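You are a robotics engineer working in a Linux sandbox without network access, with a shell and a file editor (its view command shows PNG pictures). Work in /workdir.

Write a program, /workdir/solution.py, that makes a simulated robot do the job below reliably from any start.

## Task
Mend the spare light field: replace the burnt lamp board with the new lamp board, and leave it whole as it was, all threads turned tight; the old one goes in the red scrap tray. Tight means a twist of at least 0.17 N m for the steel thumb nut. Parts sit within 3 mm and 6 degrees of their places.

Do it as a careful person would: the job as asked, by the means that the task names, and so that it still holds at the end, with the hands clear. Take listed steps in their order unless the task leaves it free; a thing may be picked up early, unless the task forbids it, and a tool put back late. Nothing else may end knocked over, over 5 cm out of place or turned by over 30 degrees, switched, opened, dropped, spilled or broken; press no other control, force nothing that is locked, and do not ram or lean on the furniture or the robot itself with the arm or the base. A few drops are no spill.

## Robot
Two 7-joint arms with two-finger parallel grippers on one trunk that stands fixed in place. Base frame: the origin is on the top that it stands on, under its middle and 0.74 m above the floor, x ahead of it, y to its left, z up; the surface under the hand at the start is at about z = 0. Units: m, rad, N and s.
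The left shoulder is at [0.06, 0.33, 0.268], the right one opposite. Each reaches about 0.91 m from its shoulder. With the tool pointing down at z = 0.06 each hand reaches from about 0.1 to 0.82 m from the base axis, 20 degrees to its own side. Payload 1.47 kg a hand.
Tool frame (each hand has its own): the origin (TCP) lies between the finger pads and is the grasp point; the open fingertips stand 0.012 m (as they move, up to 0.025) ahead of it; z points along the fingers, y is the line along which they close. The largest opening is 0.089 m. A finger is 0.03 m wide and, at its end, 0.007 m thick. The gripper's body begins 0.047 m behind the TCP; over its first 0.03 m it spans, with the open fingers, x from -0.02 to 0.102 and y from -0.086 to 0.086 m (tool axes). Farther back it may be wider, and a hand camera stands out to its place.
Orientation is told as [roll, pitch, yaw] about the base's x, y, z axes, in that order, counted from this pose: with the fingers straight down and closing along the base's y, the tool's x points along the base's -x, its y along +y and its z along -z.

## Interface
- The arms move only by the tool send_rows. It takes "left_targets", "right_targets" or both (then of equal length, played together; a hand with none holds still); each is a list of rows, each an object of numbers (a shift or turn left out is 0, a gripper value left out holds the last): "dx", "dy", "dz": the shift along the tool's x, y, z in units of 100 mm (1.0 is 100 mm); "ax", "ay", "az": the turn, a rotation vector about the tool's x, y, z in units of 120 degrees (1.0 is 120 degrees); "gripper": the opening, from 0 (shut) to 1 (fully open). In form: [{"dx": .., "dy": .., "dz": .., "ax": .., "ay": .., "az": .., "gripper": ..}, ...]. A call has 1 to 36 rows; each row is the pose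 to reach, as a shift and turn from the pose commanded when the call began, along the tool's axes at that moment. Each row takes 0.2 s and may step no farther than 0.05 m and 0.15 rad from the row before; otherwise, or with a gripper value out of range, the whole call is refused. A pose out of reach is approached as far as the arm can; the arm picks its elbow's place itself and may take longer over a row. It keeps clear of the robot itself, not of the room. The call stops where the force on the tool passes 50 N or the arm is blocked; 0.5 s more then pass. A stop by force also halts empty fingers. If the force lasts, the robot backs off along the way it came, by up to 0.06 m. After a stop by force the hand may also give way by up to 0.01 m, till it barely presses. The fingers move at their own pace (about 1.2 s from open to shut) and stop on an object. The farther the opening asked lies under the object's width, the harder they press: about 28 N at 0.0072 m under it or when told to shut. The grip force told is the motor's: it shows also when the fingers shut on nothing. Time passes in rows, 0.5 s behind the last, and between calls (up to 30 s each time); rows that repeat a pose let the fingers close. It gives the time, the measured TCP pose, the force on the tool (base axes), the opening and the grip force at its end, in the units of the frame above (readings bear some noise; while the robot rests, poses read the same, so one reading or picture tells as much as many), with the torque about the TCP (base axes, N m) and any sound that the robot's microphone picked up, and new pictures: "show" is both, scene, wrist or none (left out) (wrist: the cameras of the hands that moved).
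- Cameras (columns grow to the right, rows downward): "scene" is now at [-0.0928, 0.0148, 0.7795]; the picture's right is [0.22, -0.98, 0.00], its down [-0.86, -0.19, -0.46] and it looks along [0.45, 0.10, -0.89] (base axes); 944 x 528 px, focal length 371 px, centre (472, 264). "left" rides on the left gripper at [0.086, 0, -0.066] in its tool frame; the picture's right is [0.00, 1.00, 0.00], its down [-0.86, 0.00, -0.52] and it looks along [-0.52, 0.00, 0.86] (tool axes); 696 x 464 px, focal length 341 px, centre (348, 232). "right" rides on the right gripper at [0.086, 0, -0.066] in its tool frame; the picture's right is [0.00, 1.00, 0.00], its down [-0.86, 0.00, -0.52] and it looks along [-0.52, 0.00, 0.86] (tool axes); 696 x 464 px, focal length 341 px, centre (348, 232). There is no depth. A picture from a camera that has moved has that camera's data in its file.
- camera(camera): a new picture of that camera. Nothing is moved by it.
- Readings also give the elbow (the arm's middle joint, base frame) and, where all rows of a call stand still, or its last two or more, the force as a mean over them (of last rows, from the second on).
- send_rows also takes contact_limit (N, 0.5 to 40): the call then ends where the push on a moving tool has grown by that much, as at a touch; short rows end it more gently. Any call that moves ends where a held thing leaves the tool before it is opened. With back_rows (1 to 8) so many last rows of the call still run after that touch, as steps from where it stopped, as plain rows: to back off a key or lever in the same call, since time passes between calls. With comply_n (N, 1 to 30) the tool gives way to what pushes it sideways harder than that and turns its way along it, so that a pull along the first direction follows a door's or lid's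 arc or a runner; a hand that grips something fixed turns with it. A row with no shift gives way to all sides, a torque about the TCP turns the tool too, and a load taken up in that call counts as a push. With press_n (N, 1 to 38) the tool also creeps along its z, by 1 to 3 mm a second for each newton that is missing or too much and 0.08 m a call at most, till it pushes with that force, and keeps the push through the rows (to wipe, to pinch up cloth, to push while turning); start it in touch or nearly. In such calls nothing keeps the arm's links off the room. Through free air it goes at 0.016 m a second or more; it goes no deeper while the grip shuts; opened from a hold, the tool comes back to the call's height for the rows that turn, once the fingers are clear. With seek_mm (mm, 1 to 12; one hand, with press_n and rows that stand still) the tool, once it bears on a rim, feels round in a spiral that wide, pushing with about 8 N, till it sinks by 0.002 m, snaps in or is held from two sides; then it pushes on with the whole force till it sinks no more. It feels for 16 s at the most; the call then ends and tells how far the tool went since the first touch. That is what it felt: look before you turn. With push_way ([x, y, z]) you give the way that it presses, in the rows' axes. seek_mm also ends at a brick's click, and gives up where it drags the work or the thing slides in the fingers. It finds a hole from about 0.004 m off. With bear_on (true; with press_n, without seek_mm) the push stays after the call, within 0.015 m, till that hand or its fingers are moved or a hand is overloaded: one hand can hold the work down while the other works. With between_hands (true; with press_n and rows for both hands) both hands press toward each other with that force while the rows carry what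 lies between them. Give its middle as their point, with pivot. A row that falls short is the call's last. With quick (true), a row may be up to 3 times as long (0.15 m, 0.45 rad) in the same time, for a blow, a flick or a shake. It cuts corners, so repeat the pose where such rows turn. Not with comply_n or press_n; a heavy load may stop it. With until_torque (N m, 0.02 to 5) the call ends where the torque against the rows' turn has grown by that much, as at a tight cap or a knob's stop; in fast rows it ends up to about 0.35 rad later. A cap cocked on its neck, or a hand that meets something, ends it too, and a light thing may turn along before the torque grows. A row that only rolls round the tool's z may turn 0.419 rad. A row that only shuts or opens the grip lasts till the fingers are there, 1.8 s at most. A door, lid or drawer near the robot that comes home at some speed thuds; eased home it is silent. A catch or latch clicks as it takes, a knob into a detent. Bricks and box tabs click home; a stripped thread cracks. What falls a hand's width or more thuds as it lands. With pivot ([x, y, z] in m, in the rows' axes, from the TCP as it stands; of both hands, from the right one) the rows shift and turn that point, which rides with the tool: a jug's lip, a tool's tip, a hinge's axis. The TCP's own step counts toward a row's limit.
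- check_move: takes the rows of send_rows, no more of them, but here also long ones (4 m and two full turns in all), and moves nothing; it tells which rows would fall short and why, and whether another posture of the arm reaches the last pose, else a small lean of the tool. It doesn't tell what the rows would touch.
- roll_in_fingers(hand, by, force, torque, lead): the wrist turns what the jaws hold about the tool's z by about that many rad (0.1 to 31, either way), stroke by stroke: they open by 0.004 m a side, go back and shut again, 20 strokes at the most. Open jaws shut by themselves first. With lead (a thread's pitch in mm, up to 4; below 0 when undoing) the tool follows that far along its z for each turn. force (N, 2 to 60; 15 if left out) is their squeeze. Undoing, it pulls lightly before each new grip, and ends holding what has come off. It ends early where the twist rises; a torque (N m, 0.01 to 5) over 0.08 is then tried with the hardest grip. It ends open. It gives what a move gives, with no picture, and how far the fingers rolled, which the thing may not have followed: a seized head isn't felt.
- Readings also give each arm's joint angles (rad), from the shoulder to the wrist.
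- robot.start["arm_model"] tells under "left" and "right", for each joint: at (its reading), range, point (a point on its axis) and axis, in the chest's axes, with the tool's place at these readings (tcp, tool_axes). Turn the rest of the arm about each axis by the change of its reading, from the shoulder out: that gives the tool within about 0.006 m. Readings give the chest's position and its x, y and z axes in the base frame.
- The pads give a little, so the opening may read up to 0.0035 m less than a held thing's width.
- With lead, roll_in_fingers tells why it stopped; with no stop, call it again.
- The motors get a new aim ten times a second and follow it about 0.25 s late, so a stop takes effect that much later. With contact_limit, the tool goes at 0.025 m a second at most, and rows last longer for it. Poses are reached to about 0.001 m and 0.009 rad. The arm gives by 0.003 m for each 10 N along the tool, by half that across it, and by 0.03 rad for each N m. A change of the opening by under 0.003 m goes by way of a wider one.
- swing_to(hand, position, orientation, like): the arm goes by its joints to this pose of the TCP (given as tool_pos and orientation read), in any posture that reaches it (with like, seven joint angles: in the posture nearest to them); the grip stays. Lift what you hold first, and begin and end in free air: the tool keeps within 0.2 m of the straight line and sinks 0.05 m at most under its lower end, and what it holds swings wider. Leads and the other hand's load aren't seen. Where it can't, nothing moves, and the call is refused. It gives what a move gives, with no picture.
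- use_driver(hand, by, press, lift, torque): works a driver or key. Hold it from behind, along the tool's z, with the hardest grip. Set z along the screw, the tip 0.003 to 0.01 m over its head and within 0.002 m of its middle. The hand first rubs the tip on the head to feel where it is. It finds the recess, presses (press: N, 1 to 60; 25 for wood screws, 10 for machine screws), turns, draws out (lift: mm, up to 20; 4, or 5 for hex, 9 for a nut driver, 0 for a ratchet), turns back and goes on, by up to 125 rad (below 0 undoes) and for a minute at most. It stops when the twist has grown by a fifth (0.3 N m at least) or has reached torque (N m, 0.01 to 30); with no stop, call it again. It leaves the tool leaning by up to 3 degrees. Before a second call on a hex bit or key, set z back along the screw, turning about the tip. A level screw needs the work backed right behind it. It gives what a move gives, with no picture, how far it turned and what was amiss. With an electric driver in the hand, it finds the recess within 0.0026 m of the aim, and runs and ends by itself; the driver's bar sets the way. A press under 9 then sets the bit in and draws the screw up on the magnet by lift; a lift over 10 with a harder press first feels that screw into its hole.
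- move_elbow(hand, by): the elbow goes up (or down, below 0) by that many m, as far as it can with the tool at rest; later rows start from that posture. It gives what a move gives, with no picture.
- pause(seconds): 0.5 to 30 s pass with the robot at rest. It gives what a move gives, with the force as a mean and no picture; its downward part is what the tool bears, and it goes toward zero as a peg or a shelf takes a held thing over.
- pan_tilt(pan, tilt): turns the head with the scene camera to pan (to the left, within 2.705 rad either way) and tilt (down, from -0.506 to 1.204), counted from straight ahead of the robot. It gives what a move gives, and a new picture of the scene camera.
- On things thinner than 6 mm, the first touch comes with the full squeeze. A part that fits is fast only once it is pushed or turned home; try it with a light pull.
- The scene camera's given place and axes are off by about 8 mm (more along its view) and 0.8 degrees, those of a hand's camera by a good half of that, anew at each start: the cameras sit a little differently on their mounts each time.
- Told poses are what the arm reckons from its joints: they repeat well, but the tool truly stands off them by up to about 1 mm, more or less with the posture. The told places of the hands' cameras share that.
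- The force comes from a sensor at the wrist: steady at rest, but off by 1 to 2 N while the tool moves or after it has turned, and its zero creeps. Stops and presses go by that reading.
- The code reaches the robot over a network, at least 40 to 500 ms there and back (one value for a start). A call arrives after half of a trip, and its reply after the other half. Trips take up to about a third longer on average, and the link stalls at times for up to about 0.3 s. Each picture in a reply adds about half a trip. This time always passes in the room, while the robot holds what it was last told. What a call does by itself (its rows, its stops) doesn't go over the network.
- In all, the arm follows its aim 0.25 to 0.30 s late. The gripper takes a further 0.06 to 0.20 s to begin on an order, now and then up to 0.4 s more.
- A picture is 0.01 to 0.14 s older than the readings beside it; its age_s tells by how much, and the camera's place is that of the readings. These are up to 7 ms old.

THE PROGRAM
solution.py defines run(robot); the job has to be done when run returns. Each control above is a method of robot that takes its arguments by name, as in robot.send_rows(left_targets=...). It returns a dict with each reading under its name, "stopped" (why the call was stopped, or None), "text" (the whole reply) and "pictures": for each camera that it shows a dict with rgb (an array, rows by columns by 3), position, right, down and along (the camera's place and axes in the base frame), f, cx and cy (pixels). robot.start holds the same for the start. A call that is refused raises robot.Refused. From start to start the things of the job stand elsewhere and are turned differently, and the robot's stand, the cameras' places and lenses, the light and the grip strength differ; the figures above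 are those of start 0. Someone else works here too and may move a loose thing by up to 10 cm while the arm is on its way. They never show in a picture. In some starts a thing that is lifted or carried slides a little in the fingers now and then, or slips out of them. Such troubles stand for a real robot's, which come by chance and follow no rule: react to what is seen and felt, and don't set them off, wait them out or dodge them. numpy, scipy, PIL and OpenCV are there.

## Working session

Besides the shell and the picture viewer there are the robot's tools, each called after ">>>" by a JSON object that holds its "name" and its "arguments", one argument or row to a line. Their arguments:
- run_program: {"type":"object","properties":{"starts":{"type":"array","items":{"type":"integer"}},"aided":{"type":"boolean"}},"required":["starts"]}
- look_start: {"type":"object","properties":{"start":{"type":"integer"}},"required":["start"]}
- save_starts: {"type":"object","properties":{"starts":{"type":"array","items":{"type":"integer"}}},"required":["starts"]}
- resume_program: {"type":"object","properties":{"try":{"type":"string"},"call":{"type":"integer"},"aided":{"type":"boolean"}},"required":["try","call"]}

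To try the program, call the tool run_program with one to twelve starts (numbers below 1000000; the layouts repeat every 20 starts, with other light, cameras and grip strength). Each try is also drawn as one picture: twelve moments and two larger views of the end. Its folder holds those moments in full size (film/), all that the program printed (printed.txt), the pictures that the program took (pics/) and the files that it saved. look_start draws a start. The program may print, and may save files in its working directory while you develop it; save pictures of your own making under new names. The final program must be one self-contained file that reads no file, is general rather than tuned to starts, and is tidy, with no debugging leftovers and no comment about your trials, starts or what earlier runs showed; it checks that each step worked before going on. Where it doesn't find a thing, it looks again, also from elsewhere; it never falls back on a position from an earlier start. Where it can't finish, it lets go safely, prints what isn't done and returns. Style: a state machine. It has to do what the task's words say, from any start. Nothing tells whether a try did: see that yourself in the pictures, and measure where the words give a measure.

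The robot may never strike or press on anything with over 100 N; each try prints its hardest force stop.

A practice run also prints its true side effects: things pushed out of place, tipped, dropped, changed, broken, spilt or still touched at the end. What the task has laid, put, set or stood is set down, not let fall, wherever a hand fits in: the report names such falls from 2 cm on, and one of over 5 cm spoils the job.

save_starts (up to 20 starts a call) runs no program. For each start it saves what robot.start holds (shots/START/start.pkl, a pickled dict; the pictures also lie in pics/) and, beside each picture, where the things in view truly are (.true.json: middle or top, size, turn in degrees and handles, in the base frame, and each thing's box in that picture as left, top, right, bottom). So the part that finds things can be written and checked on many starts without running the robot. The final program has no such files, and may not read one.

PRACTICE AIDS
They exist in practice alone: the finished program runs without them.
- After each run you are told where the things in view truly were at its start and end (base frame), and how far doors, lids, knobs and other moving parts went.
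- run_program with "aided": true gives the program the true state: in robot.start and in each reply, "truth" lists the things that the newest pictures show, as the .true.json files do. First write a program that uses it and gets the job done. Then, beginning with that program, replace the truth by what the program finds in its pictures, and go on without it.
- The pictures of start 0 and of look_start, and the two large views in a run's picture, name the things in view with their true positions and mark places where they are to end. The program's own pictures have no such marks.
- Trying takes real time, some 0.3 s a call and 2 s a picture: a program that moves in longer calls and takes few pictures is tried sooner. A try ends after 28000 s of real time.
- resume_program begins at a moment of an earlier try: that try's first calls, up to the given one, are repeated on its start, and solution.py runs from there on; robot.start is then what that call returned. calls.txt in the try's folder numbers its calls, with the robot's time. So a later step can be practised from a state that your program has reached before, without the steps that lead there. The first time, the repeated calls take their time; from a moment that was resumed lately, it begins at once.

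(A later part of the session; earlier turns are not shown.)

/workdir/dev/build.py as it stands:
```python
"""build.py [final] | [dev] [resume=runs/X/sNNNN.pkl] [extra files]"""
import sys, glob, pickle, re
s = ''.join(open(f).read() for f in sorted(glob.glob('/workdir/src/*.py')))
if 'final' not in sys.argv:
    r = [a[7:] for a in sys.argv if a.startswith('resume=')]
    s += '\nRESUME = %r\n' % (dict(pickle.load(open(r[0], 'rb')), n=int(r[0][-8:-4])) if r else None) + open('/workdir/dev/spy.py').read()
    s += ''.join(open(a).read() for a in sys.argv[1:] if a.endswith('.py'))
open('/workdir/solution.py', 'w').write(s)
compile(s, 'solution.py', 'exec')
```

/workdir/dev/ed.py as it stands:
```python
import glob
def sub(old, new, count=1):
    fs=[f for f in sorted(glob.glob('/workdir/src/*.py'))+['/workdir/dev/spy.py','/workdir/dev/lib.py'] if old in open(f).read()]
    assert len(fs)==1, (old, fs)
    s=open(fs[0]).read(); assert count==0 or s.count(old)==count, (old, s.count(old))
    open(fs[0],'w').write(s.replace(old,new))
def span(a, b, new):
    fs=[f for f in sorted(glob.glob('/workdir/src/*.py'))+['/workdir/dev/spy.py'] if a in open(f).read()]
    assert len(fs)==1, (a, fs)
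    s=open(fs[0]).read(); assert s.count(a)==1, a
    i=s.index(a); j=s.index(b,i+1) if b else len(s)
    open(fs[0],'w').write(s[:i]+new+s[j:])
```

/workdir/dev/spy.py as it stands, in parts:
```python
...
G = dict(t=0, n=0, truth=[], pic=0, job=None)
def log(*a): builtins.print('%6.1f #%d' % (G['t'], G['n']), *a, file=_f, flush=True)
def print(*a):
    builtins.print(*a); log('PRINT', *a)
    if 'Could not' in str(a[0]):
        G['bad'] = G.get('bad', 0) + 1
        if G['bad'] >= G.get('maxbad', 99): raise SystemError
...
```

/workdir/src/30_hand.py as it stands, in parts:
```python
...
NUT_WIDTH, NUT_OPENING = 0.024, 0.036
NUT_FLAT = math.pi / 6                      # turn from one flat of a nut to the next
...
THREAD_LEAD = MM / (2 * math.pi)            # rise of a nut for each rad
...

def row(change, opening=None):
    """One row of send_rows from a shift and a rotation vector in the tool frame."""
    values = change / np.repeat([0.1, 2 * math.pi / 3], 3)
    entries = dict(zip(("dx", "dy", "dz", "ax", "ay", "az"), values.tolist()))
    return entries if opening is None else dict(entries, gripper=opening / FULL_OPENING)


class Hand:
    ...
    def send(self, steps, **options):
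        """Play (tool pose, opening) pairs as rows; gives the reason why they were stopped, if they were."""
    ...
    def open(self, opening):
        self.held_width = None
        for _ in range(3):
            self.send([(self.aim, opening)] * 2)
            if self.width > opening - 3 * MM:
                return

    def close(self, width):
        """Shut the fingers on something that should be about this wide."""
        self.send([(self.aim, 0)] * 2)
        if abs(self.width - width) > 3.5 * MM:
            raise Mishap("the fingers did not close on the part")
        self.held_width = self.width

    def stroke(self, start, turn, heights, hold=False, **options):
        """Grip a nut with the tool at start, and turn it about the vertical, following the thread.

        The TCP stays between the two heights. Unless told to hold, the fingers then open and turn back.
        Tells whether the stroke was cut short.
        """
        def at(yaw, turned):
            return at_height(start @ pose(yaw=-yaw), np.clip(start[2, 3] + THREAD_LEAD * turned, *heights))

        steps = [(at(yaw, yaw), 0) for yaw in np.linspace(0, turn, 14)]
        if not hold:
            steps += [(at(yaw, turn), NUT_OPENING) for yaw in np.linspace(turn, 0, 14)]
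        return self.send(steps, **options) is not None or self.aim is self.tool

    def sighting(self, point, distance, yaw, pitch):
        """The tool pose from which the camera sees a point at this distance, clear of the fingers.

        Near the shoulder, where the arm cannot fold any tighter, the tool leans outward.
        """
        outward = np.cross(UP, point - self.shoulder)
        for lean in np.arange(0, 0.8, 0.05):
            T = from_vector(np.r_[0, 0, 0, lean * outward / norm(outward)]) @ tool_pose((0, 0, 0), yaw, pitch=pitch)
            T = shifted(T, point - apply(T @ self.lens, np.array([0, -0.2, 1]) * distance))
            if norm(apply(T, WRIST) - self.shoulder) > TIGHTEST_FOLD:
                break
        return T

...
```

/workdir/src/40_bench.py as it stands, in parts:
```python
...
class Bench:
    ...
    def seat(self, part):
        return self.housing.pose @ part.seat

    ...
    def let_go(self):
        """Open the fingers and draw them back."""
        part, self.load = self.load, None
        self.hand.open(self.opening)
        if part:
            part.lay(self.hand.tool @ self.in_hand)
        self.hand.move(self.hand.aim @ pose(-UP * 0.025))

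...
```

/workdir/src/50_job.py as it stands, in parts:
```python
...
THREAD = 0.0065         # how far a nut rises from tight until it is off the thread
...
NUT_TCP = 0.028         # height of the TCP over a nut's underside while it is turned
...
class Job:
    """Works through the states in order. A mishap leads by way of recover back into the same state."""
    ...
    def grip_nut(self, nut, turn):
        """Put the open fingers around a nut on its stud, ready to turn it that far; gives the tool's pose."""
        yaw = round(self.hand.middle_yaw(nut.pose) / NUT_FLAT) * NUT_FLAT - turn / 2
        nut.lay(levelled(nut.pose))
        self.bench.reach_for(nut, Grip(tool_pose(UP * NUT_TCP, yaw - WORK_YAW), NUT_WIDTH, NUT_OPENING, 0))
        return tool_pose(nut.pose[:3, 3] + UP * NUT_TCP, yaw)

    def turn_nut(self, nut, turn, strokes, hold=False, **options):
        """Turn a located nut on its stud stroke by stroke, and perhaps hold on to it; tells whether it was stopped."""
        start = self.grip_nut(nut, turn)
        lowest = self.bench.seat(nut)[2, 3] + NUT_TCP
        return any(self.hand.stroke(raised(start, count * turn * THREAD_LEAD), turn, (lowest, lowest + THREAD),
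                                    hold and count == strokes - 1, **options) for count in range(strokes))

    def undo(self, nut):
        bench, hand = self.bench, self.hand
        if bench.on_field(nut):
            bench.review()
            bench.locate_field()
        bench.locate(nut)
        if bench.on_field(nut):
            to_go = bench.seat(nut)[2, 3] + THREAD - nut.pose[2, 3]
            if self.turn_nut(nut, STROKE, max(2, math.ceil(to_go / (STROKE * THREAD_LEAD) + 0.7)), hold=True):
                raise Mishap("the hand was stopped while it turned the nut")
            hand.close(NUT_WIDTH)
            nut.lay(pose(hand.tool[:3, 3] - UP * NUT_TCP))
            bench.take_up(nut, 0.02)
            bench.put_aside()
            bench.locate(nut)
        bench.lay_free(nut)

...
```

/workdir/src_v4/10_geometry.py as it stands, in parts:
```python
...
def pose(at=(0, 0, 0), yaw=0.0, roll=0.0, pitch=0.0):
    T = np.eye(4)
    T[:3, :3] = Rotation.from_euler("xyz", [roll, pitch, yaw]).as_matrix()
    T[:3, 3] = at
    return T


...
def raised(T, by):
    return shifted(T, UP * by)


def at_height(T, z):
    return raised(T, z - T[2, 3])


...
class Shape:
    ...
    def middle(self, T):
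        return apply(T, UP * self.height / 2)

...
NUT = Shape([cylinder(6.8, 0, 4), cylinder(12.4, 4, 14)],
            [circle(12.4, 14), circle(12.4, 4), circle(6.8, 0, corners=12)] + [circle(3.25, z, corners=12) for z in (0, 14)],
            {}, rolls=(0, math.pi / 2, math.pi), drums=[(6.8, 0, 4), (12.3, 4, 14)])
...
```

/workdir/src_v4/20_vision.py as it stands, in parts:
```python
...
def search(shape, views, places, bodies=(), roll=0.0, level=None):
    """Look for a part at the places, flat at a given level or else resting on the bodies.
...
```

```bash
cd /workdir && cat > /tmp/t.py <<'EOF'
import glob,re,numpy as np
np.set_printoptions(suppress=True,precision=2,linewidth=200)
def tz(l): return float(re.search(r'Tz (\S+)',l)[1])
def o(l): return eval(re.search(r' o (\[[^]]*\])',l)[1])
for f in sorted(glob.glob('runs/01[3467]_*/log.txt')+glob.glob('runs/023_*/log.txt')):
    A=open(f).read().splitlines(); L=[l for l in A if '      . ' in l]
    s=[(tz(l),tz(L[i+1])) for i,l in enumerate(L) if 'torque grew' in l]
    free=[abs(tz(l)) for l in L if abs(o(l)[0])<0.02 and abs(o(l)[1])<0.02 and float(re.search(r' w (\S+)',l)[1])>0.03]
    pt=[]
    for i,l in enumerate(A):
        if 'STATE pull_tight' in l:
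            seq=[]
            for m in A[i+1:]:
                if '      . ' not in m: continue
                w=float(re.search(r' w (\S+)',m)[1])
                if w<0.03: seq.append(round(tz(m)*100))
                elif seq: seq.append('|%d'%round(tz(m)*100)); break
            pt.append(' '.join(map(str,seq)))
    print(f[5:17],'free %.2f'%max(free),s[:3],pt)
EOF
python /tmp/t.py
```

```text
013_start1/l free 0.01 [(-0.17, 0.0), (0.03, -0.01)] ['-2 23 18 22 20 18 19 15 9 8 1 -2 -2 25 31 |0', '1 6 -2 4 12 2 18 4 26 24 34 |0']
013_start11/ free 0.02 [] []
013_start12/ free 0.03 [(-0.16, 0.0), (-0.05, 0.02)] ['0 21 24 23 25 22 23 16 14 12 6 2 -3 1 29 35 |0', '4 9 22 12 28 31 |2']
013_start13/ free 0.03 [(-0.02, 0.01), (-0.04, 0.0)] ['2 12 12 9 5 1 -4 21 27 32 |1', '2 4 4 2 12 16 9 12 10 18 18 25 33 |1']
013_start14/ free 0.04 [(0.0, 0.0), (-0.1, 0.02), (-0.02, 0.01)] ['0 2 3 3 2 4 3 3 2 2 3 4 3 3 3 3 2 1 3 3 4 2 3 2 2 3 |0', '1 19 21 17 31 |1', '0 0 0 9 6 8 12 13 16 17 27 20 22 26 34 |1']
013_start15/ free 0.01 [(-0.1, 0.0), (-0.08, 0.0)] ['0 8 7 2 -3 14 14 19 22 26 26 28 33 |0', '-4 -4 12 19 16 17 21 25 32 |0']
013_start4/l free 0.03 [(-0.07, -0.01), (-0.13, 0.0)] ['1 6 6 -4 11 6 19 27 |0', '4 18 25 19 19 19 17 15 7 9 5 -5 0 26 28 |1']
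013_start5/l free 0.08 [(-0.06, -0.02), (-0.19, -0.02)] ['9 24 26 28 |-1', '-2 25 37 |-3']
013_start6/l free 0.01 [(-0.03, 0.0), (-0.17, 0.0)] ['-1 13 14 14 14 19 23 17 32 |0', '8 15 26 20 25 13 16 15 10 8 -4 -4 7 30 |-1']
013_start7/l free 0.02 [(-0.06, 0.0), (-0.04, 0.0)] ['4 18 29 |0', '1 1 5 6 1 12 15 19 19 23 25 32 |0']
013_start8/l free 0.04 [(-0.06, 0.01), (-0.01, 0.01)] ['5 2 13 22 21 33 |1', '2 7 6 6 9 15 12 10 10 27 22 28 |1']
013_start9/l free 0.03 [(-0.04, 0.0), (-0.1, 0.0)] ['-3 9 11 14 17 16 18 24 25 25 33 |1', '-1 15 22 25 24 21 24 19 17 18 7 8 6 1 -3 15 33 |0']
014_start11/ free 0.02 [(-0.15, 0.0), (0.04, 0.01)] ['1 20 18 22 19 15 14 11 10 5 3 -7 11 25 22 32 |-1', '4 5 -3 12 25 32 |2']
014_start14/ free 0.05 [(0.05, 0.01), (-0.06, 0.01)] ['3 22 33 |-1', '1 13 6 7 1 -6 7 15 21 27 |-1']
014_start16/ free 0.02 [(-0.08, 0.01), (-0.17, 0.01)] ['-2 11 14 10 7 10 6 1 -4 14 11 20 27 25 28 |-1', '3 23 18 28 |0']
014_start17/ free 0.03 [(0.02, 0.0), (-0.07, -0.01)] ['7 26 31 |0', '4 8 7 17 22 20 24 23 25 33 |2']
014_start18/ free 0.05 [(-0.06, 0.02), (-0.03, 0.0)] ['-1 -3 8 11 7 10 18 21 16 19 33 |-1', '1 34 |0']
014_start19/ free 0.02 [(-0.08, -0.01), (-0.12, 0.01)] ['8 19 19 20 36 |0', '-14 18 16 30 |1']
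014_start3/l free 0.04 [] []
014_start8/l free 0.03 [(-0.06, 0.01), (-0.03, 0.0)] ['6 7 7 5 13 13 18 19 26 23 29 |0', '0 18 17 9 9 6 2 -5 16 31 |-1']
016_start20/ free 0.02 [(0.03, 0.0), (-0.04, -0.01)] ['-9 20 11 13 7 5 2 -2 23 35 |0', '1 7 8 9 7 9 14 13 24 21 28 |1']
016_start21/ free 0.02 [(-0.15, 0.0), (-0.16, 0.0)] ['2 20 13 29 |0', '-2 22 23 21 18 11 10 12 5 4 -2 11 28 |0']
016_start22/ free 0.05 [(-0.19, 0.01), (-0.12, 0.01)] ['-2 22 31 |0', '7 20 14 5 8 4 0 2 18 30 |0']
016_start23/ free 0.01 [(-0.04, 0.0), (-0.14, 0.0)] ['0 10 12 13 7 7 4 -3 11 12 19 24 22 20 36 |0', '-11 19 26 29 |0']
016_start24/ free 0.02 [(-0.08, 0.0), (0.05, 0.0)] ['5 14 16 18 35 |0', '-14 -3 9 34 |0']
016_start25/ free 0.03 [] []
016_start26/ free 0.02 [(-0.09, 0.0), (-0.11, 0.0)] ['-10 4 22 30 |0', '-2 16 17 27 |0']
016_start27/ free 0.02 [(-0.07, 0.01), (-0.04, 0.0)] ['-1 11 16 11 14 14 20 19 17 14 7 9 2 -4 12 24 25 28 |0', '10 9 15 22 16 18 18 18 39 |0']
017_start25/ free 0.03 [(-0.07, 0.01), (-0.03, 0.01)] ['-7 -5 8 13 11 22 21 25 29 |0', '-1 5 3 6 20 21 16 16 10 10 6 3 -5 3 21 31 |-2']
017_start28/ free 0.03 [(-0.08, -0.01), (-0.19, -0.02)] ['-3 3 -4 0 4 4 6 7 17 13 18 19 27 |0', '-1 0 -6 19 24 36 |1']
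017_start29/ free 0.06 [(-0.1, -0.01), (-0.22, -0.01)] ['2 20 18 27 |0', '4 29 28 27 21 27 19 12 16 13 11 7 4 -4 15 34 |1']
017_start30/ free 0.03 [(-0.17, -0.01), (0.1, 0.0)] ['1 3 -4 12 23 22 31 |0', '-5 4 -5 9 28 |0']
017_start31/ free 0.03 [(-0.23, -0.01), (-0.22, -0.01)] ['-2 27 |0', '-1 17 27 30 |0']
017_start32/ free 0.02 [] []
017_start33/ free 0.06 [] []
023_start105 free 0.02 [(-0.04, 0.0), (-0.01, 0.0)] ['-3 -5 16 19 12 16 26 27 30 |1', '2 12 1 3 21 23 25 15 36 |0']
023_start112 free 0.02 [(-0.08, 0.01), (-0.01, 0.02)] ['-1 9 4 1 1 16 21 17 29 |0', '7 19 20 28 |0']
023_start116 free 0.02 [(-0.05, 0.0), (-0.13, -0.01)] ['-2 28 |0', '-6 16 14 11 6 2 -3 16 19 22 34 |0']
023_start129 free 0.17 [(0.08, 0.11), (0.08, 0.1), (0.07, 0.09)] []
023_start32/ free 0.03 [(0.01, -0.01), (-0.21, -0.01)] ['1 6 10 12 9 8 11 16 19 14 17 16 11 12 7 5 1 -8 26 26 29 |1', '-3 27 17 27 20 22 17 15 9 9 4 -4 -4 23 38 |1']
023_start57/ free 0.02 [(0.07, 0.0), (-0.12, 0.01)] ['-6 26 33 |0', '-6 19 25 25 23 33 |0']
023_start92/ free 0.03 [(-0.07, 0.0), (0.09, 0.01)] ['-9 1 0 -2 15 18 24 27 |0', '5 25 19 19 17 14 3 8 2 -4 9 32 |-1']
023_start95/ free 0.03 [(-0.09, -0.01), (-0.11, -0.01)] ['-1 9 4 1 2 15 14 21 27 |-1', '-2 14 11 13 18 24 28 |0']
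```

```bash
cd /workdir && cat > /tmp/e.py <<'EOF'
exec(open('dev/ed.py').read())
span('    def stroke(self','    def sighting(self','''    def stroke(self, start, turn, rise, **options):
        """Grip a nut with the tool at start and turn it, rising with it; tells whether it stopped the hand.

        The sensor's reading wanders as the wrist turns, so a twist that stays with the fingers open does not count.
        """
        rest, end = self.twist, self.yaw + turn
        self.send([(T, 0) for T in helix(start, turn, rise)], **options)
        if self.aim is not self.tool:
            return False
        self.open(NUT_OPENING)
        return abs(self.twist - rest) < 0.04 or self.stroke(self.aim, end - self.yaw, 0.0, **options)

''')
sub('''def row(change''','''def helix(start, turn, rise):
    """Tool poses that turn about the vertical and rise, as close together as rows that only roll must be."""
    return [raised(start, share * rise) @ pose(yaw=-share * turn) for share in np.linspace(0, 1, 14)]


def row(change''')
span('    def turn_nut(self','    def undo(self','''    def turn_nut(self, nut, turn, strokes, **options):
        """Turn a located nut on its stud stroke by stroke; tells whether it stopped the hand."""
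        hand, start = self.hand, self.grip_nut(nut, turn)
        lowest = self.bench.seat(nut)[2, 3] + NUT_TCP
        heights = np.clip(start[2, 3] + turn * THREAD_LEAD * np.arange(strokes + 1), lowest, lowest + THREAD)
        for count in range(strokes):
            start = at_height(start, heights[count])
            if count:
                hand.send([(T, NUT_OPENING) for T in reversed(helix(start, turn, 0.0))])
            if hand.stroke(start, turn, heights[count + 1] - heights[count], **options):
                return True
        return False

''')
sub(''' + 0.7)), hold=True):''',''' + 0.7))):''')
EOF
python /tmp/e.py; cat > dev/twist.py <<'EOF'
G['maxbad'] = 6
def _pt(self, nut):
    log('STATE pull_tight')
    hand = self.hand
    self.grip_nut(nut, -2 * NUT_FLAT)
    rest = hand.twist
    hand.close(NUT_WIDTH)
    def yaw():
        c = [t for t in G['truth'] if 'nut' in t['name'] and 'centre' in t]
        return min(c, key=lambda t: norm(NUT.middle(nut.pose) - t['centre']))['yaw']
    out = []; extra = 0
    for _ in range(36):
        hand.send([(hand.aim @ pose(yaw=0.05), None)], show='wrist'); a = hand.twist - rest; y = yaw()
        hand.send([(hand.aim, None)] * 3); b = hand.twist - rest
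        out.append('%d/%d@%d' % (round(a * 100), round(b * 100), y))
        if extra or a >= 0.28: extra += 1
        if extra > 12: break
    log('TW', ' '.join(out))
    self.bench.let_go()
Job.pull_tight = _pt
EOF
python dev/build.py dev dev/twist.py; grep -c . runs/023_start129/log.txt; python - <<'EOF'
import glob,re
for f in sorted(glob.glob('/workdir/runs/01[467]_*/log.txt')+glob.glob('/workdir/runs/023_*/log.txt')):
    n=0;o=[]
    for l in open(f):
        if 'until_torque' in l:
            n+=1
            if 'STOP' in l: o.append('%.2f'%((n-1+(int(re.search(r'in row (\d+)',l)[1])-1)/13)*300/360)); n=0
    print(o,end=' ')
EOF
```

```text
867
['6.22', '6.28'] ['6.28', '6.35'] ['6.28', '6.28'] ['6.28', '6.22'] ['6.22', '6.28'] ['6.28', '6.28'] [] ['6.28', '6.28'] ['6.22', '6.28'] ['6.28', '6.35'] ['6.28', '6.35'] ['6.28', '6.28'] ['6.28', '6.41'] [] ['6.28', '6.28'] ['6.28', '6.22'] ['6.35', '6.28'] ['6.35', '6.28'] ['6.22', '6.28'] ['6.28', '6.35'] ['6.22', '6.28'] [] [] ['6.28', '6.22'] ['6.28', '6.28'] ['6.28', '6.22'] ['0.77', '0.77', '0.77', '0.83', '0.77', '0.83'] ['6.22', '6.35'] ['6.28', '6.28'] ['6.47', '6.28'] ['6.22', '6.28'] 
```

>>> {"name": "run_program", "arguments": {
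  "starts": [129,85,66,56,120,89,82,87],
  "aided": true
}}

```text
start 129: the program ran to its end; ended at 1216 s after 622 calls; force stops 0; side effects: none; picture: runs/024_start129/film.png
truly, at the start (base frame, m): light field housing middle [0.238, 0.045, 0.036], turned -90.0 degrees; new lamp board middle [0.4, 0.263, 0.018], turned -91.0 degrees; opal pane middle [0.238, 0.045, 0.049], turned -90.0 degrees; wooden field frame middle [0.238, 0.045, 0.054], turned -90.0 degrees; steel thumb nut middle [0.238, 0.113, 0.057], turned -90.0 degrees; steel thumb nut middle [0.238, -0.023, 0.057], turned -90.0 degrees; scrap tray top [0.225, -0.155, 0.013], turned 90.0 degrees; light field leaflet middle [0.554, 0.004, 0.133], turned -90.0 degrees; repair kit board middle [0.3, 0.045, 0.005], turned -90.0 degrees; red scrap tray middle [0.225, -0.155, 0.02], turned -90.0 degrees
truly, at the end (base frame, m): light field housing middle [0.238, 0.046, 0.036], turned -90.0 degrees; opal pane middle [0.239, 0.047, 0.049], turned -90.0 degrees; wooden field frame middle [0.238, 0.047, 0.054], turned -90.0 degrees; steel thumb nut middle [0.238, 0.114, 0.057], turned 176.0 degrees; steel thumb nut middle [0.238, -0.022, 0.057], turned -140.0 degrees; burnt lamp board middle [0.225, -0.155, 0.022], turned -90.0 degrees; scrap tray top [0.225, -0.155, 0.013], turned 90.0 degrees; repair kit board middle [0.3, 0.045, 0.005], turned -90.0 degrees; light field leaflet middle [0.554, 0.004, 0.133], turned -90.0 degrees; red scrap tray middle [0.225, -0.155, 0.02], turned -90.0 degrees
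Done: the light field is closed with the new lamp board, and the burnt one lies in the scrap tray.

start 85: the program ran to its end; ended at 1120 s after 648 calls; force stops 0; side effects: none; picture: runs/024_start85/film.png
truly, at the start (base frame, m): light field housing middle [0.288, 0.095, 0.036], turned -90.0 degrees; new lamp board middle [0.438, 0.249, 0.018], turned 69.0 degrees; opal pane middle [0.288, 0.095, 0.049], turned -90.0 degrees; wooden field frame middle [0.288, 0.095, 0.054], turned -90.0 degrees; steel thumb nut middle [0.288, 0.163, 0.057], turned -90.0 degrees; steel thumb nut middle [0.288, 0.027, 0.057], turned -90.0 degrees; scrap tray top [0.275, -0.105, 0.013], turned 90.0 degrees; red scrap tray middle [0.275, -0.105, 0.02], turned -90.0 degrees; light field leaflet middle [0.628, 0.129, 0.133], turned -90.0 degrees; repair kit board middle [0.35, 0.095, 0.005], turned -90.0 degrees; green cloth middle [0.258, 0.632, 0.019], its own corners [[0.296, 0.69, 0.001], [0.358, 0.655, 0.003], [0.192, 0.609, 0.001], [0.227, 0.702, 0.003]], 24% lying open
truly, at the end (base frame, m): light field housing middle [0.288, 0.095, 0.036], turned -91.0 degrees; opal pane middle [0.289, 0.095, 0.049], turned -90.0 degrees; wooden field frame middle [0.289, 0.095, 0.054], turned -91.0 degrees; steel thumb nut middle [0.289, 0.163, 0.057], turned -172.0 degrees; steel thumb nut middle [0.287, 0.027, 0.057], turned 173.0 degrees; burnt lamp board middle [0.274, -0.105, 0.022], turned -90.0 degrees; scrap tray top [0.275, -0.105, 0.013], turned 90.0 degrees; repair kit board middle [0.35, 0.095, 0.005], turned -90.0 degrees; light field leaflet middle [0.628, 0.129, 0.133], turned -90.0 degrees; red scrap tray middle [0.275, -0.105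, 0.02], turned -90.0 degrees
Could not turn the first thumb nut tight yet: the thumb nut is no longer where it was
Done: the light field is closed with the new lamp board, and the burnt one lies in the scrap tray.

start 66: the program ran to its end; ended at 1007 s after 591 calls; force stops 0; side effects: none; picture: runs/024_start66/film.png
truly, at the start (base frame, m): light field housing middle [0.238, 0.045, 0.036], turned -90.0 degrees; new lamp board middle [0.394, 0.328, 0.018], turned -78.0 degrees; opal pane middle [0.238, 0.045, 0.049], turned -90.0 degrees; wooden field frame middle [0.238, 0.045, 0.054], turned -90.0 degrees; steel thumb nut middle [0.238, 0.113, 0.057], turned -90.0 degrees; steel thumb nut middle [0.238, -0.023, 0.057], turned -90.0 degrees; scrap tray top [0.225, -0.155, 0.013], turned 90.0 degrees; red scrap tray middle [0.225, -0.155, 0.02], turned -90.0 degrees; repair kit board middle [0.3, 0.045, 0.005], turned -90.0 degrees; light field leaflet middle [0.582, 0.018, 0.133], turned -90.0 degrees
truly, at the end (base frame, m): light field housing middle [0.238, 0.045, 0.036], turned -90.0 degrees; opal pane middle [0.239, 0.045, 0.049], turned -90.0 degrees; wooden field frame middle [0.239, 0.045, 0.054], turned -90.0 degrees; steel thumb nut middle [0.239, 0.113, 0.057], turned 147.0 degrees; steel thumb nut middle [0.238, -0.023, 0.057], turned 172.0 degrees; burnt lamp board middle [0.224, -0.155, 0.022], turned -90.0 degrees; scrap tray top [0.225, -0.155, 0.013], turned 90.0 degrees; repair kit board middle [0.3, 0.045, 0.005], turned -90.0 degrees; red scrap tray middle [0.225, -0.155, 0.02], turned -90.0 degrees; light field leaflet middle [0.582, 0.018, 0.133], turned -90.0 degrees
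Done: the light field is closed with the new lamp board, and the burnt one lies in the scrap tray.

start 56: the program ran to its end; ended at 1054 s after 604 calls; force stops 0; side effects: none; picture: runs/024_start56/film.png
truly, at the start (base frame, m): light field housing middle [0.238, -0.005, 0.036], turned -90.0 degrees; new lamp board middle [0.401, 0.263, 0.018], turned -103.0 degrees; opal pane middle [0.238, -0.005, 0.049], turned -90.0 degrees; wooden field frame middle [0.238, -0.005, 0.054], turned -90.0 degrees; steel thumb nut middle [0.238, 0.063, 0.057], turned -90.0 degrees; steel thumb nut middle [0.238, -0.073, 0.057], turned -90.0 degrees; scrap tray top [0.225, -0.205, 0.013], turned 90.0 degrees; light field leaflet middle [0.558, -0.026, 0.133], turned -90.0 degrees; red scrap tray middle [0.225, -0.205, 0.02], turned -90.0 degrees; repair kit board middle [0.3, -0.005, 0.005], turned -90.0 degrees
truly, at the end (base frame, m): light field housing middle [0.238, -0.005, 0.036], turned -90.0 degrees; opal pane middle [0.238, -0.005, 0.049], turned -90.0 degrees; wooden field frame middle [0.238, -0.005, 0.054], turned -90.0 degrees; steel thumb nut middle [0.238, 0.063, 0.057], turned 149.0 degrees; steel thumb nut middle [0.237, -0.073, 0.057], turned -134.0 degrees; burnt lamp board middle [0.224, -0.207, 0.022], turned -90.0 degrees; scrap tray top [0.225, -0.205, 0.013], turned 90.0 degrees; repair kit board middle [0.3, -0.005, 0.005], turned -90.0 degrees; light field leaflet middle [0.558, -0.026, 0.133], turned -90.0 degrees; red scrap tray middle [0.225, -0.205, 0.02], turned -90.0 degrees
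Done: the light field is closed with the new lamp board, and the burnt one lies in the scrap tray.

start 120: the program ran to its end; ended at 1332 s after 675 calls; force stops 0; side effects: none; picture: runs/024_start120/film.png
truly, at the start (base frame, m): light field housing middle [0.238, 0.045, 0.036], turned -90.0 degrees; new lamp board middle [0.394, 0.263, 0.018], turned -56.0 degrees; opal pane middle [0.238, 0.045, 0.049], turned -90.0 degrees; wooden field frame middle [0.238, 0.045, 0.054], turned -90.0 degrees; steel thumb nut middle [0.238, 0.113, 0.057], turned -90.0 degrees; steel thumb nut middle [0.238, -0.023, 0.057], turned -90.0 degrees; scrap tray top [0.225, -0.155, 0.013], turned 90.0 degrees; light field leaflet middle [0.573, 0.098, 0.133], turned -90.0 degrees; repair kit board middle [0.3, 0.045, 0.005], turned -90.0 degrees; red scrap tray middle [0.225, -0.155, 0.02], turned -90.0 degrees
truly, at the end (base frame, m): light field housing middle [0.238, 0.045, 0.036], turned -90.0 degrees; opal pane middle [0.238, 0.045, 0.049], turned -90.0 degrees; wooden field frame middle [0.238, 0.044, 0.054], turned -90.0 degrees; steel thumb nut middle [0.238, 0.113, 0.057], turned -67.0 degrees; steel thumb nut middle [0.237, -0.023, 0.057], turned -136.0 degrees; burnt lamp board middle [0.225, -0.154, 0.022], turned -90.0 degrees; scrap tray top [0.225, -0.155, 0.013], turned 90.0 degrees; repair kit board middle [0.3, 0.045, 0.005], turned -90.0 degrees; light field leaflet middle [0.573, 0.098, 0.133], turned -90.0 degrees; red scrap tray middle [0.225, -0.155, 0.02], turned -90.0 degrees
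Could not put the frame back yet: the frame does not sit in its place
Done: the light field is closed with the new lamp board, and the burnt one lies in the scrap tray.

start 89: the program ran to its end; ended at 1449 s after 693 calls; force stops 0; side effects: none; picture: runs/024_start89/film.png
truly, at the start (base frame, m): light field housing middle [0.238, 0.045, 0.036], turned -90.0 degrees; new lamp board middle [0.4, 0.263, 0.018], turned -91.0 degrees; opal pane middle [0.238, 0.045, 0.049], turned -90.0 degrees; wooden field frame middle [0.238, 0.045, 0.054], turned -90.0 degrees; steel thumb nut middle [0.238, 0.113, 0.057], turned -90.0 degrees; steel thumb nut middle [0.238, -0.023, 0.057], turned -90.0 degrees; scrap tray top [0.225, -0.155, 0.013], turned 90.0 degrees; light field leaflet middle [0.554, 0.004, 0.133], turned -90.0 degrees; repair kit board middle [0.3, 0.045, 0.005], turned -90.0 degrees; red scrap tray middle [0.225, -0.155, 0.02], turned -90.0 degrees
truly, at the end (base frame, m): light field housing middle [0.238, 0.047, 0.036], turned -91.0 degrees; opal pane middle [0.238, 0.048, 0.049], turned -91.0 degrees; wooden field frame middle [0.239, 0.048, 0.054], turned -91.0 degrees; steel thumb nut middle [0.24, 0.115, 0.057], turned -142.0 degrees; steel thumb nut middle [0.237, -0.021, 0.057], turned -138.0 degrees; burnt lamp board middle [0.227, -0.156, 0.022], turned -90.0 degrees; scrap tray top [0.225, -0.155, 0.013], turned 90.0 degrees; repair kit board middle [0.3, 0.045, 0.005], turned -90.0 degrees; light field leaflet middle [0.554, 0.004, 0.133], turned -90.0 degrees; red scrap tray middle [0.225, -0.155, 0.02], turned -90.0 degrees
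Could not put the frame back yet: the frame does not sit in its place
Done: the light field is closed with the new lamp board, and the burnt one lies in the scrap tray.

start 82: the program ran to its end; ended at 1148 s after 640 calls; force stops 0; side effects: none; picture: runs/024_start82/film.png
truly, at the start (base frame, m): light field housing middle [0.288, -0.005, 0.036], turned -90.0 degrees; new lamp board middle [0.449, 0.28, 0.017], turned 98.0 degrees; opal pane middle [0.288, -0.005, 0.049], turned -90.0 degrees; wooden field frame middle [0.288, -0.005, 0.054], turned -90.0 degrees; steel thumb nut middle [0.288, 0.063, 0.057], turned -90.0 degrees; steel thumb nut middle [0.288, -0.073, 0.057], turned -90.0 degrees; scrap tray top [0.275, -0.205, 0.013], turned 90.0 degrees; red scrap tray middle [0.275, -0.205, 0.02], turned -90.0 degrees; light field leaflet middle [0.617, -0.062, 0.133], turned -88.0 degrees; repair kit board middle [0.35, -0.005, 0.005], turned -90.0 degrees
truly, at the end (base frame, m): light field housing middle [0.287, -0.004, 0.036], turned -90.0 degrees; opal pane middle [0.287, -0.005, 0.049], turned -90.0 degrees; wooden field frame middle [0.288, -0.005, 0.054], turned -90.0 degrees; steel thumb nut middle [0.288, 0.064, 0.057], turned -133.0 degrees; steel thumb nut middle [0.287, -0.072, 0.057], turned -134.0 degrees; burnt lamp board middle [0.275, -0.207, 0.022], turned -90.0 degrees; scrap tray top [0.275, -0.205, 0.013], turned 90.0 degrees; repair kit board middle [0.35, -0.005, 0.005], turned -90.0 degrees; light field leaflet middle [0.617, -0.062, 0.133], turned -88.0 degrees; red scrap tray middle [0.275, -0.205, 0.02], turned -90.0 degrees
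Done: the light field is closed with the new lamp board, and the burnt one lies in the scrap tray.

start 87: the program ran to its end; ended at 1474 s after 706 calls; force stops 0; side effects: none; picture: runs/024_start87/film.png
truly, at the start (base frame, m): light field housing middle [0.238, 0.045, 0.036], turned -90.0 degrees; new lamp board middle [0.386, 0.025, 0.018], turned 101.0 degrees; opal pane middle [0.238, 0.045, 0.049], turned -90.0 degrees; wooden field frame middle [0.238, 0.045, 0.054], turned -90.0 degrees; steel thumb nut middle [0.238, 0.113, 0.057], turned -90.0 degrees; steel thumb nut middle [0.238, -0.023, 0.057], turned -90.0 degrees; scrap tray top [0.225, -0.155, 0.013], turned 90.0 degrees; light field leaflet middle [0.573, 0.021, 0.133], turned -91.0 degrees; red scrap tray middle [0.225, -0.155, 0.02], turned -90.0 degrees; repair kit board middle [0.3, 0.045, 0.005], turned -90.0 degrees
truly, at the end (base frame, m): light field housing middle [0.237, 0.045, 0.036], turned -91.0 degrees; opal pane middle [0.237, 0.045, 0.049], turned -91.0 degrees; wooden field frame middle [0.237, 0.045, 0.054], turned -91.0 degrees; steel thumb nut middle [0.238, 0.113, 0.057], turned -136.0 degrees; steel thumb nut middle [0.236, -0.023, 0.057], turned -158.0 degrees; burnt lamp board middle [0.224, -0.156, 0.022], turned -90.0 degrees; scrap tray top [0.225, -0.155, 0.013], turned 90.0 degrees; repair kit board middle [0.3, 0.045, 0.005], turned -90.0 degrees; light field leaflet middle [0.573, 0.021, 0.133], turned -91.0 degrees; red scrap tray middle [0.225, -0.155, 0.02], turned -90.0 degrees
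Could not put the pane back yet: the pane is no longer where it was
Could not put the frame back yet: the frame does not sit in its place
Done: the light field is closed with the new lamp board, and the burnt one lies in the scrap tray.
```

```bash
cd /workdir; python dev/sum.py 024; grep -h ' TW ' runs/024_*/log.txt
```

```text
024_start56 1053.5 el 0.48 F3 tz [0.51, 0.41] q [(0.46, 'red#28')] |new -0 |pan 1 |fra -0 |thu -1 |thu -0 DONE
024_start66 1006.9 el 0.44 F3 tz [0.37, 0.52] q [(0.68, 'red#28')] |new 0 |pan 0 |fra 2 |thu -0 |thu -0 DONE
024_start82 1148.3 el 0.40 F4 tz [0.52, 0.48] q [(0.63, 'nut#515')] |new -0 |pan 1 |fra 0 |thu -0 |thu -0 DONE
024_start85 1119.7 el 0.47 F5 tz [0.38, 0.42] q [(0.42, 'red#629')] |new 1 |pan 0 |fra 3 |thu <#362 thumb nut is no longer where it was> |thu NC#375 -1 |thu -0 DONE
024_start87 1473.5 el 0.44 F5 tz [0.48, 0.43] q [(0.55, 'nut#150')] slid#212[0 0 5] |new 5 1 |pan <#306 pane is no longer where it was> |pan NC#315 slid#341[0 0 4] 1 |fra slid#379[ 0  1 -4] 8 <#385 frame does not sit in its place> |fra -0 -0 |thu 1 |thu 0 DONE
024_start89 1449.2 el 0.34 F5 tz [0.33, 0.48] q [(0.48, 'red#671')] NC#150 |new -0 |pan 0 |fra slid#364[ 0  2 -3] 8 <#370 frame does not sit in its place> |fra 0 0 |thu 1 |thu -0 DONE
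024_start120 1331.3 el 0.47 F5 tz [0.42, 0.34] q [(0.56, 'red#656')] |new 0 |pan slid#308[0 0 6] -0 |fra slid#346[ 0  2 -3] 8 <#352 frame does not sit in its place> |fra 0 0 |thu -1 |thu 0 DONE
024_start129 1215.8 el 0.44 F5 tz [0.35, 0.37] q [(0.58, 'red#28')] |new -0 |pan 2 |fra 1 |thu 0 |thu -0 DONE
1062.2 #535 TW 9/2@-102 14/5@-105 13/2@-107 15/3@-110 15/6@-112 22/6@-115 23/3@-117 26/11@-119 32/5@-122 35/18@-124 39/12@-127 41/18@-129 37/27@-132 40/27@-133 40/21@-134 38/20@-134 35/9@-135 29/12@-135 25/11@-136 25/5@-136 24/14@-136
1290.0 #650 TW 17/7@-49 15/9@-52 24/10@-55 22/11@-57 32/19@-60 28/14@-63 36/16@-64 34/23@-65 27/13@-65 32/15@-66 28/13@-66 25/12@-67 14/13@-67 19/0@-67 11/-1@-67 12/4@-67 8/-6@-67
 932.8 #474 TW 30/17@-137 35/19@-138 31/10@-138 30/15@-139 25/13@-139 26/10@-140 22/13@-140 19/5@-140 13/0@-140 14/-2@-140 10/-7@-140 4/-14@-140 -2/-9@-140
1177.0 #597 TW 15/5@-176 25/18@-178 31/12@180 19/12@179 25/10@179 21/12@178 19/19@178 13/13@178 14/6@178 7/6@178 4/-2@178 -4/-2@178 -6/-4@178 25/15@178 37/20@176
 838.8 #472 TW 8/-2@-111 4/-2@-111 -1/-4@-111 -3/-3@-111 17/7@-112 16/4@-115 22/8@-117 28/0@-119 26/9@-122 36/15@-124 36/21@-127 36/23@-129 50/20@-131 39/12@-132 31/22@-133 36/28@-133 32/27@-134 23/6@-134 26/21@-134 23/7@-134 18/17@-134 16/-6@-134
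1015.6 #579 TW 2/0@163 -4/-4@163 19/5@164 32/12@162 35/9@160 35/25@158 33/9@155 40/14@153 38/17@151 38/28@150 37/22@150 34/21@150 28/5@149 21/16@149 25/18@149 18/17@149
 799.5 #457 TW 37/15@177 32/16@175 31/14@174 28/16@173 27/21@173 23/23@173 21/19@172 23/3@172 18/16@172 16/8@172 12/-2@172 8/6@172 2/-10@172
 974.6 #566 TW 6/-11@160 -3/-7@160 -4/-18@161 19/9@161 30/14@159 28/28@157 33/15@155 50/14@152 52/18@150 46/14@149 33/8@148 36/10@148 35/15@148 26/0@147 21/13@147 23/14@147 21/22@147
 873.9 #479 TW 16/7@-119 13/5@-119 11/-2@-119 4/-3@-119 4/-10@-119 -6/-13@-119 9/4@-119 30/10@-120 29/15@-122 37/12@-124 36/22@-127 44/28@-129 51/16@-131 36/27@-132 34/15@-132 35/24@-133 35/16@-133 29/14@-134 26/19@-134 27/17@-134
1113.3 #615 TW 16/12@-118 11/11@-118 8/-2@-118 7/-1@-118 1/-1@-118 -4/-5@-118 22/10@-118 31/21@-120 29/10@-122 43/20@-124 41/16@-127 41/18@-129 48/27@-131 38/29@-131 38/29@-132 31/19@-132 33/26@-133 34/20@-133 22/10@-133 25/12@-133
 859.4 #485 TW 31/11@176 25/22@175 37/13@175 27/12@174 22/17@174 28/7@174 23/18@173 20/14@173 19/-3@173 14/5@173 7/8@173 5/-2@173 2/-14@173
1083.8 #623 TW 5/3@-132 7/2@-135 7/3@-138 10/4@-140 8/4@-143 10/7@-144 8/-5@-144 5/-3@-145 2/-11@-144 -5/-6@-144 14/0@-145 18/12@-148 19/10@-150 25/0@-152 23/3@-155 23/9@-157 32/12@-160 31/11@-162 31/15@-164 36/16@-167 41/11@-169 37/18@-170 35/10@-170 37/24@-171 27/20@-171 30/10@-171 25/19@-171 23/12@-172 19/7@-172
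1168.5 #556 TW 26/10@-144 30/8@-147 34/14@-149 36/13@-151 50/9@-154 50/13@-156 41/10@-157 39/24@-157 38/23@-158 31/24@-158 30/19@-158 24/-1@-158 24/-5@-158 15/4@-158
1427.4 #681 TW 12/-5@-114 4/-1@-114 4/-12@-114 -3/-5@-114 8/3@-114 19/4@-115 19/6@-117 19/7@-120 32/11@-122 35/11@-124 35/5@-127 37/10@-129 40/24@-131 43/17@-133 38/17@-134 34/12@-134 31/18@-135 28/13@-135 27/10@-135 22/18@-136 22/3@-136
1136.2 #536 TW 20/10@-133 33/11@-136 26/14@-136 26/21@-137 25/7@-138 19/8@-138 12/11@-138 9/-3@-138 13/-3@-138 8/-6@-138 6/-4@-138 1/1@-138 -4/-17@-138 22/4@-138
1394.9 #665 TW 15/5@-121 14/5@-122 15/5@-122 3/-3@-122 10/-12@-122 3/2@-122 -2/-4@-122 11/4@-122 21/14@-123 23/8@-125 21/11@-128 34/-2@-130 30/25@-132 35/1@-135 48/17@-137 42/28@-139 42/18@-140 34/23@-141 31/10@-141 32/10@-141 11/9@-142 23/4@-142 19/7@-142 19/12@-142
```

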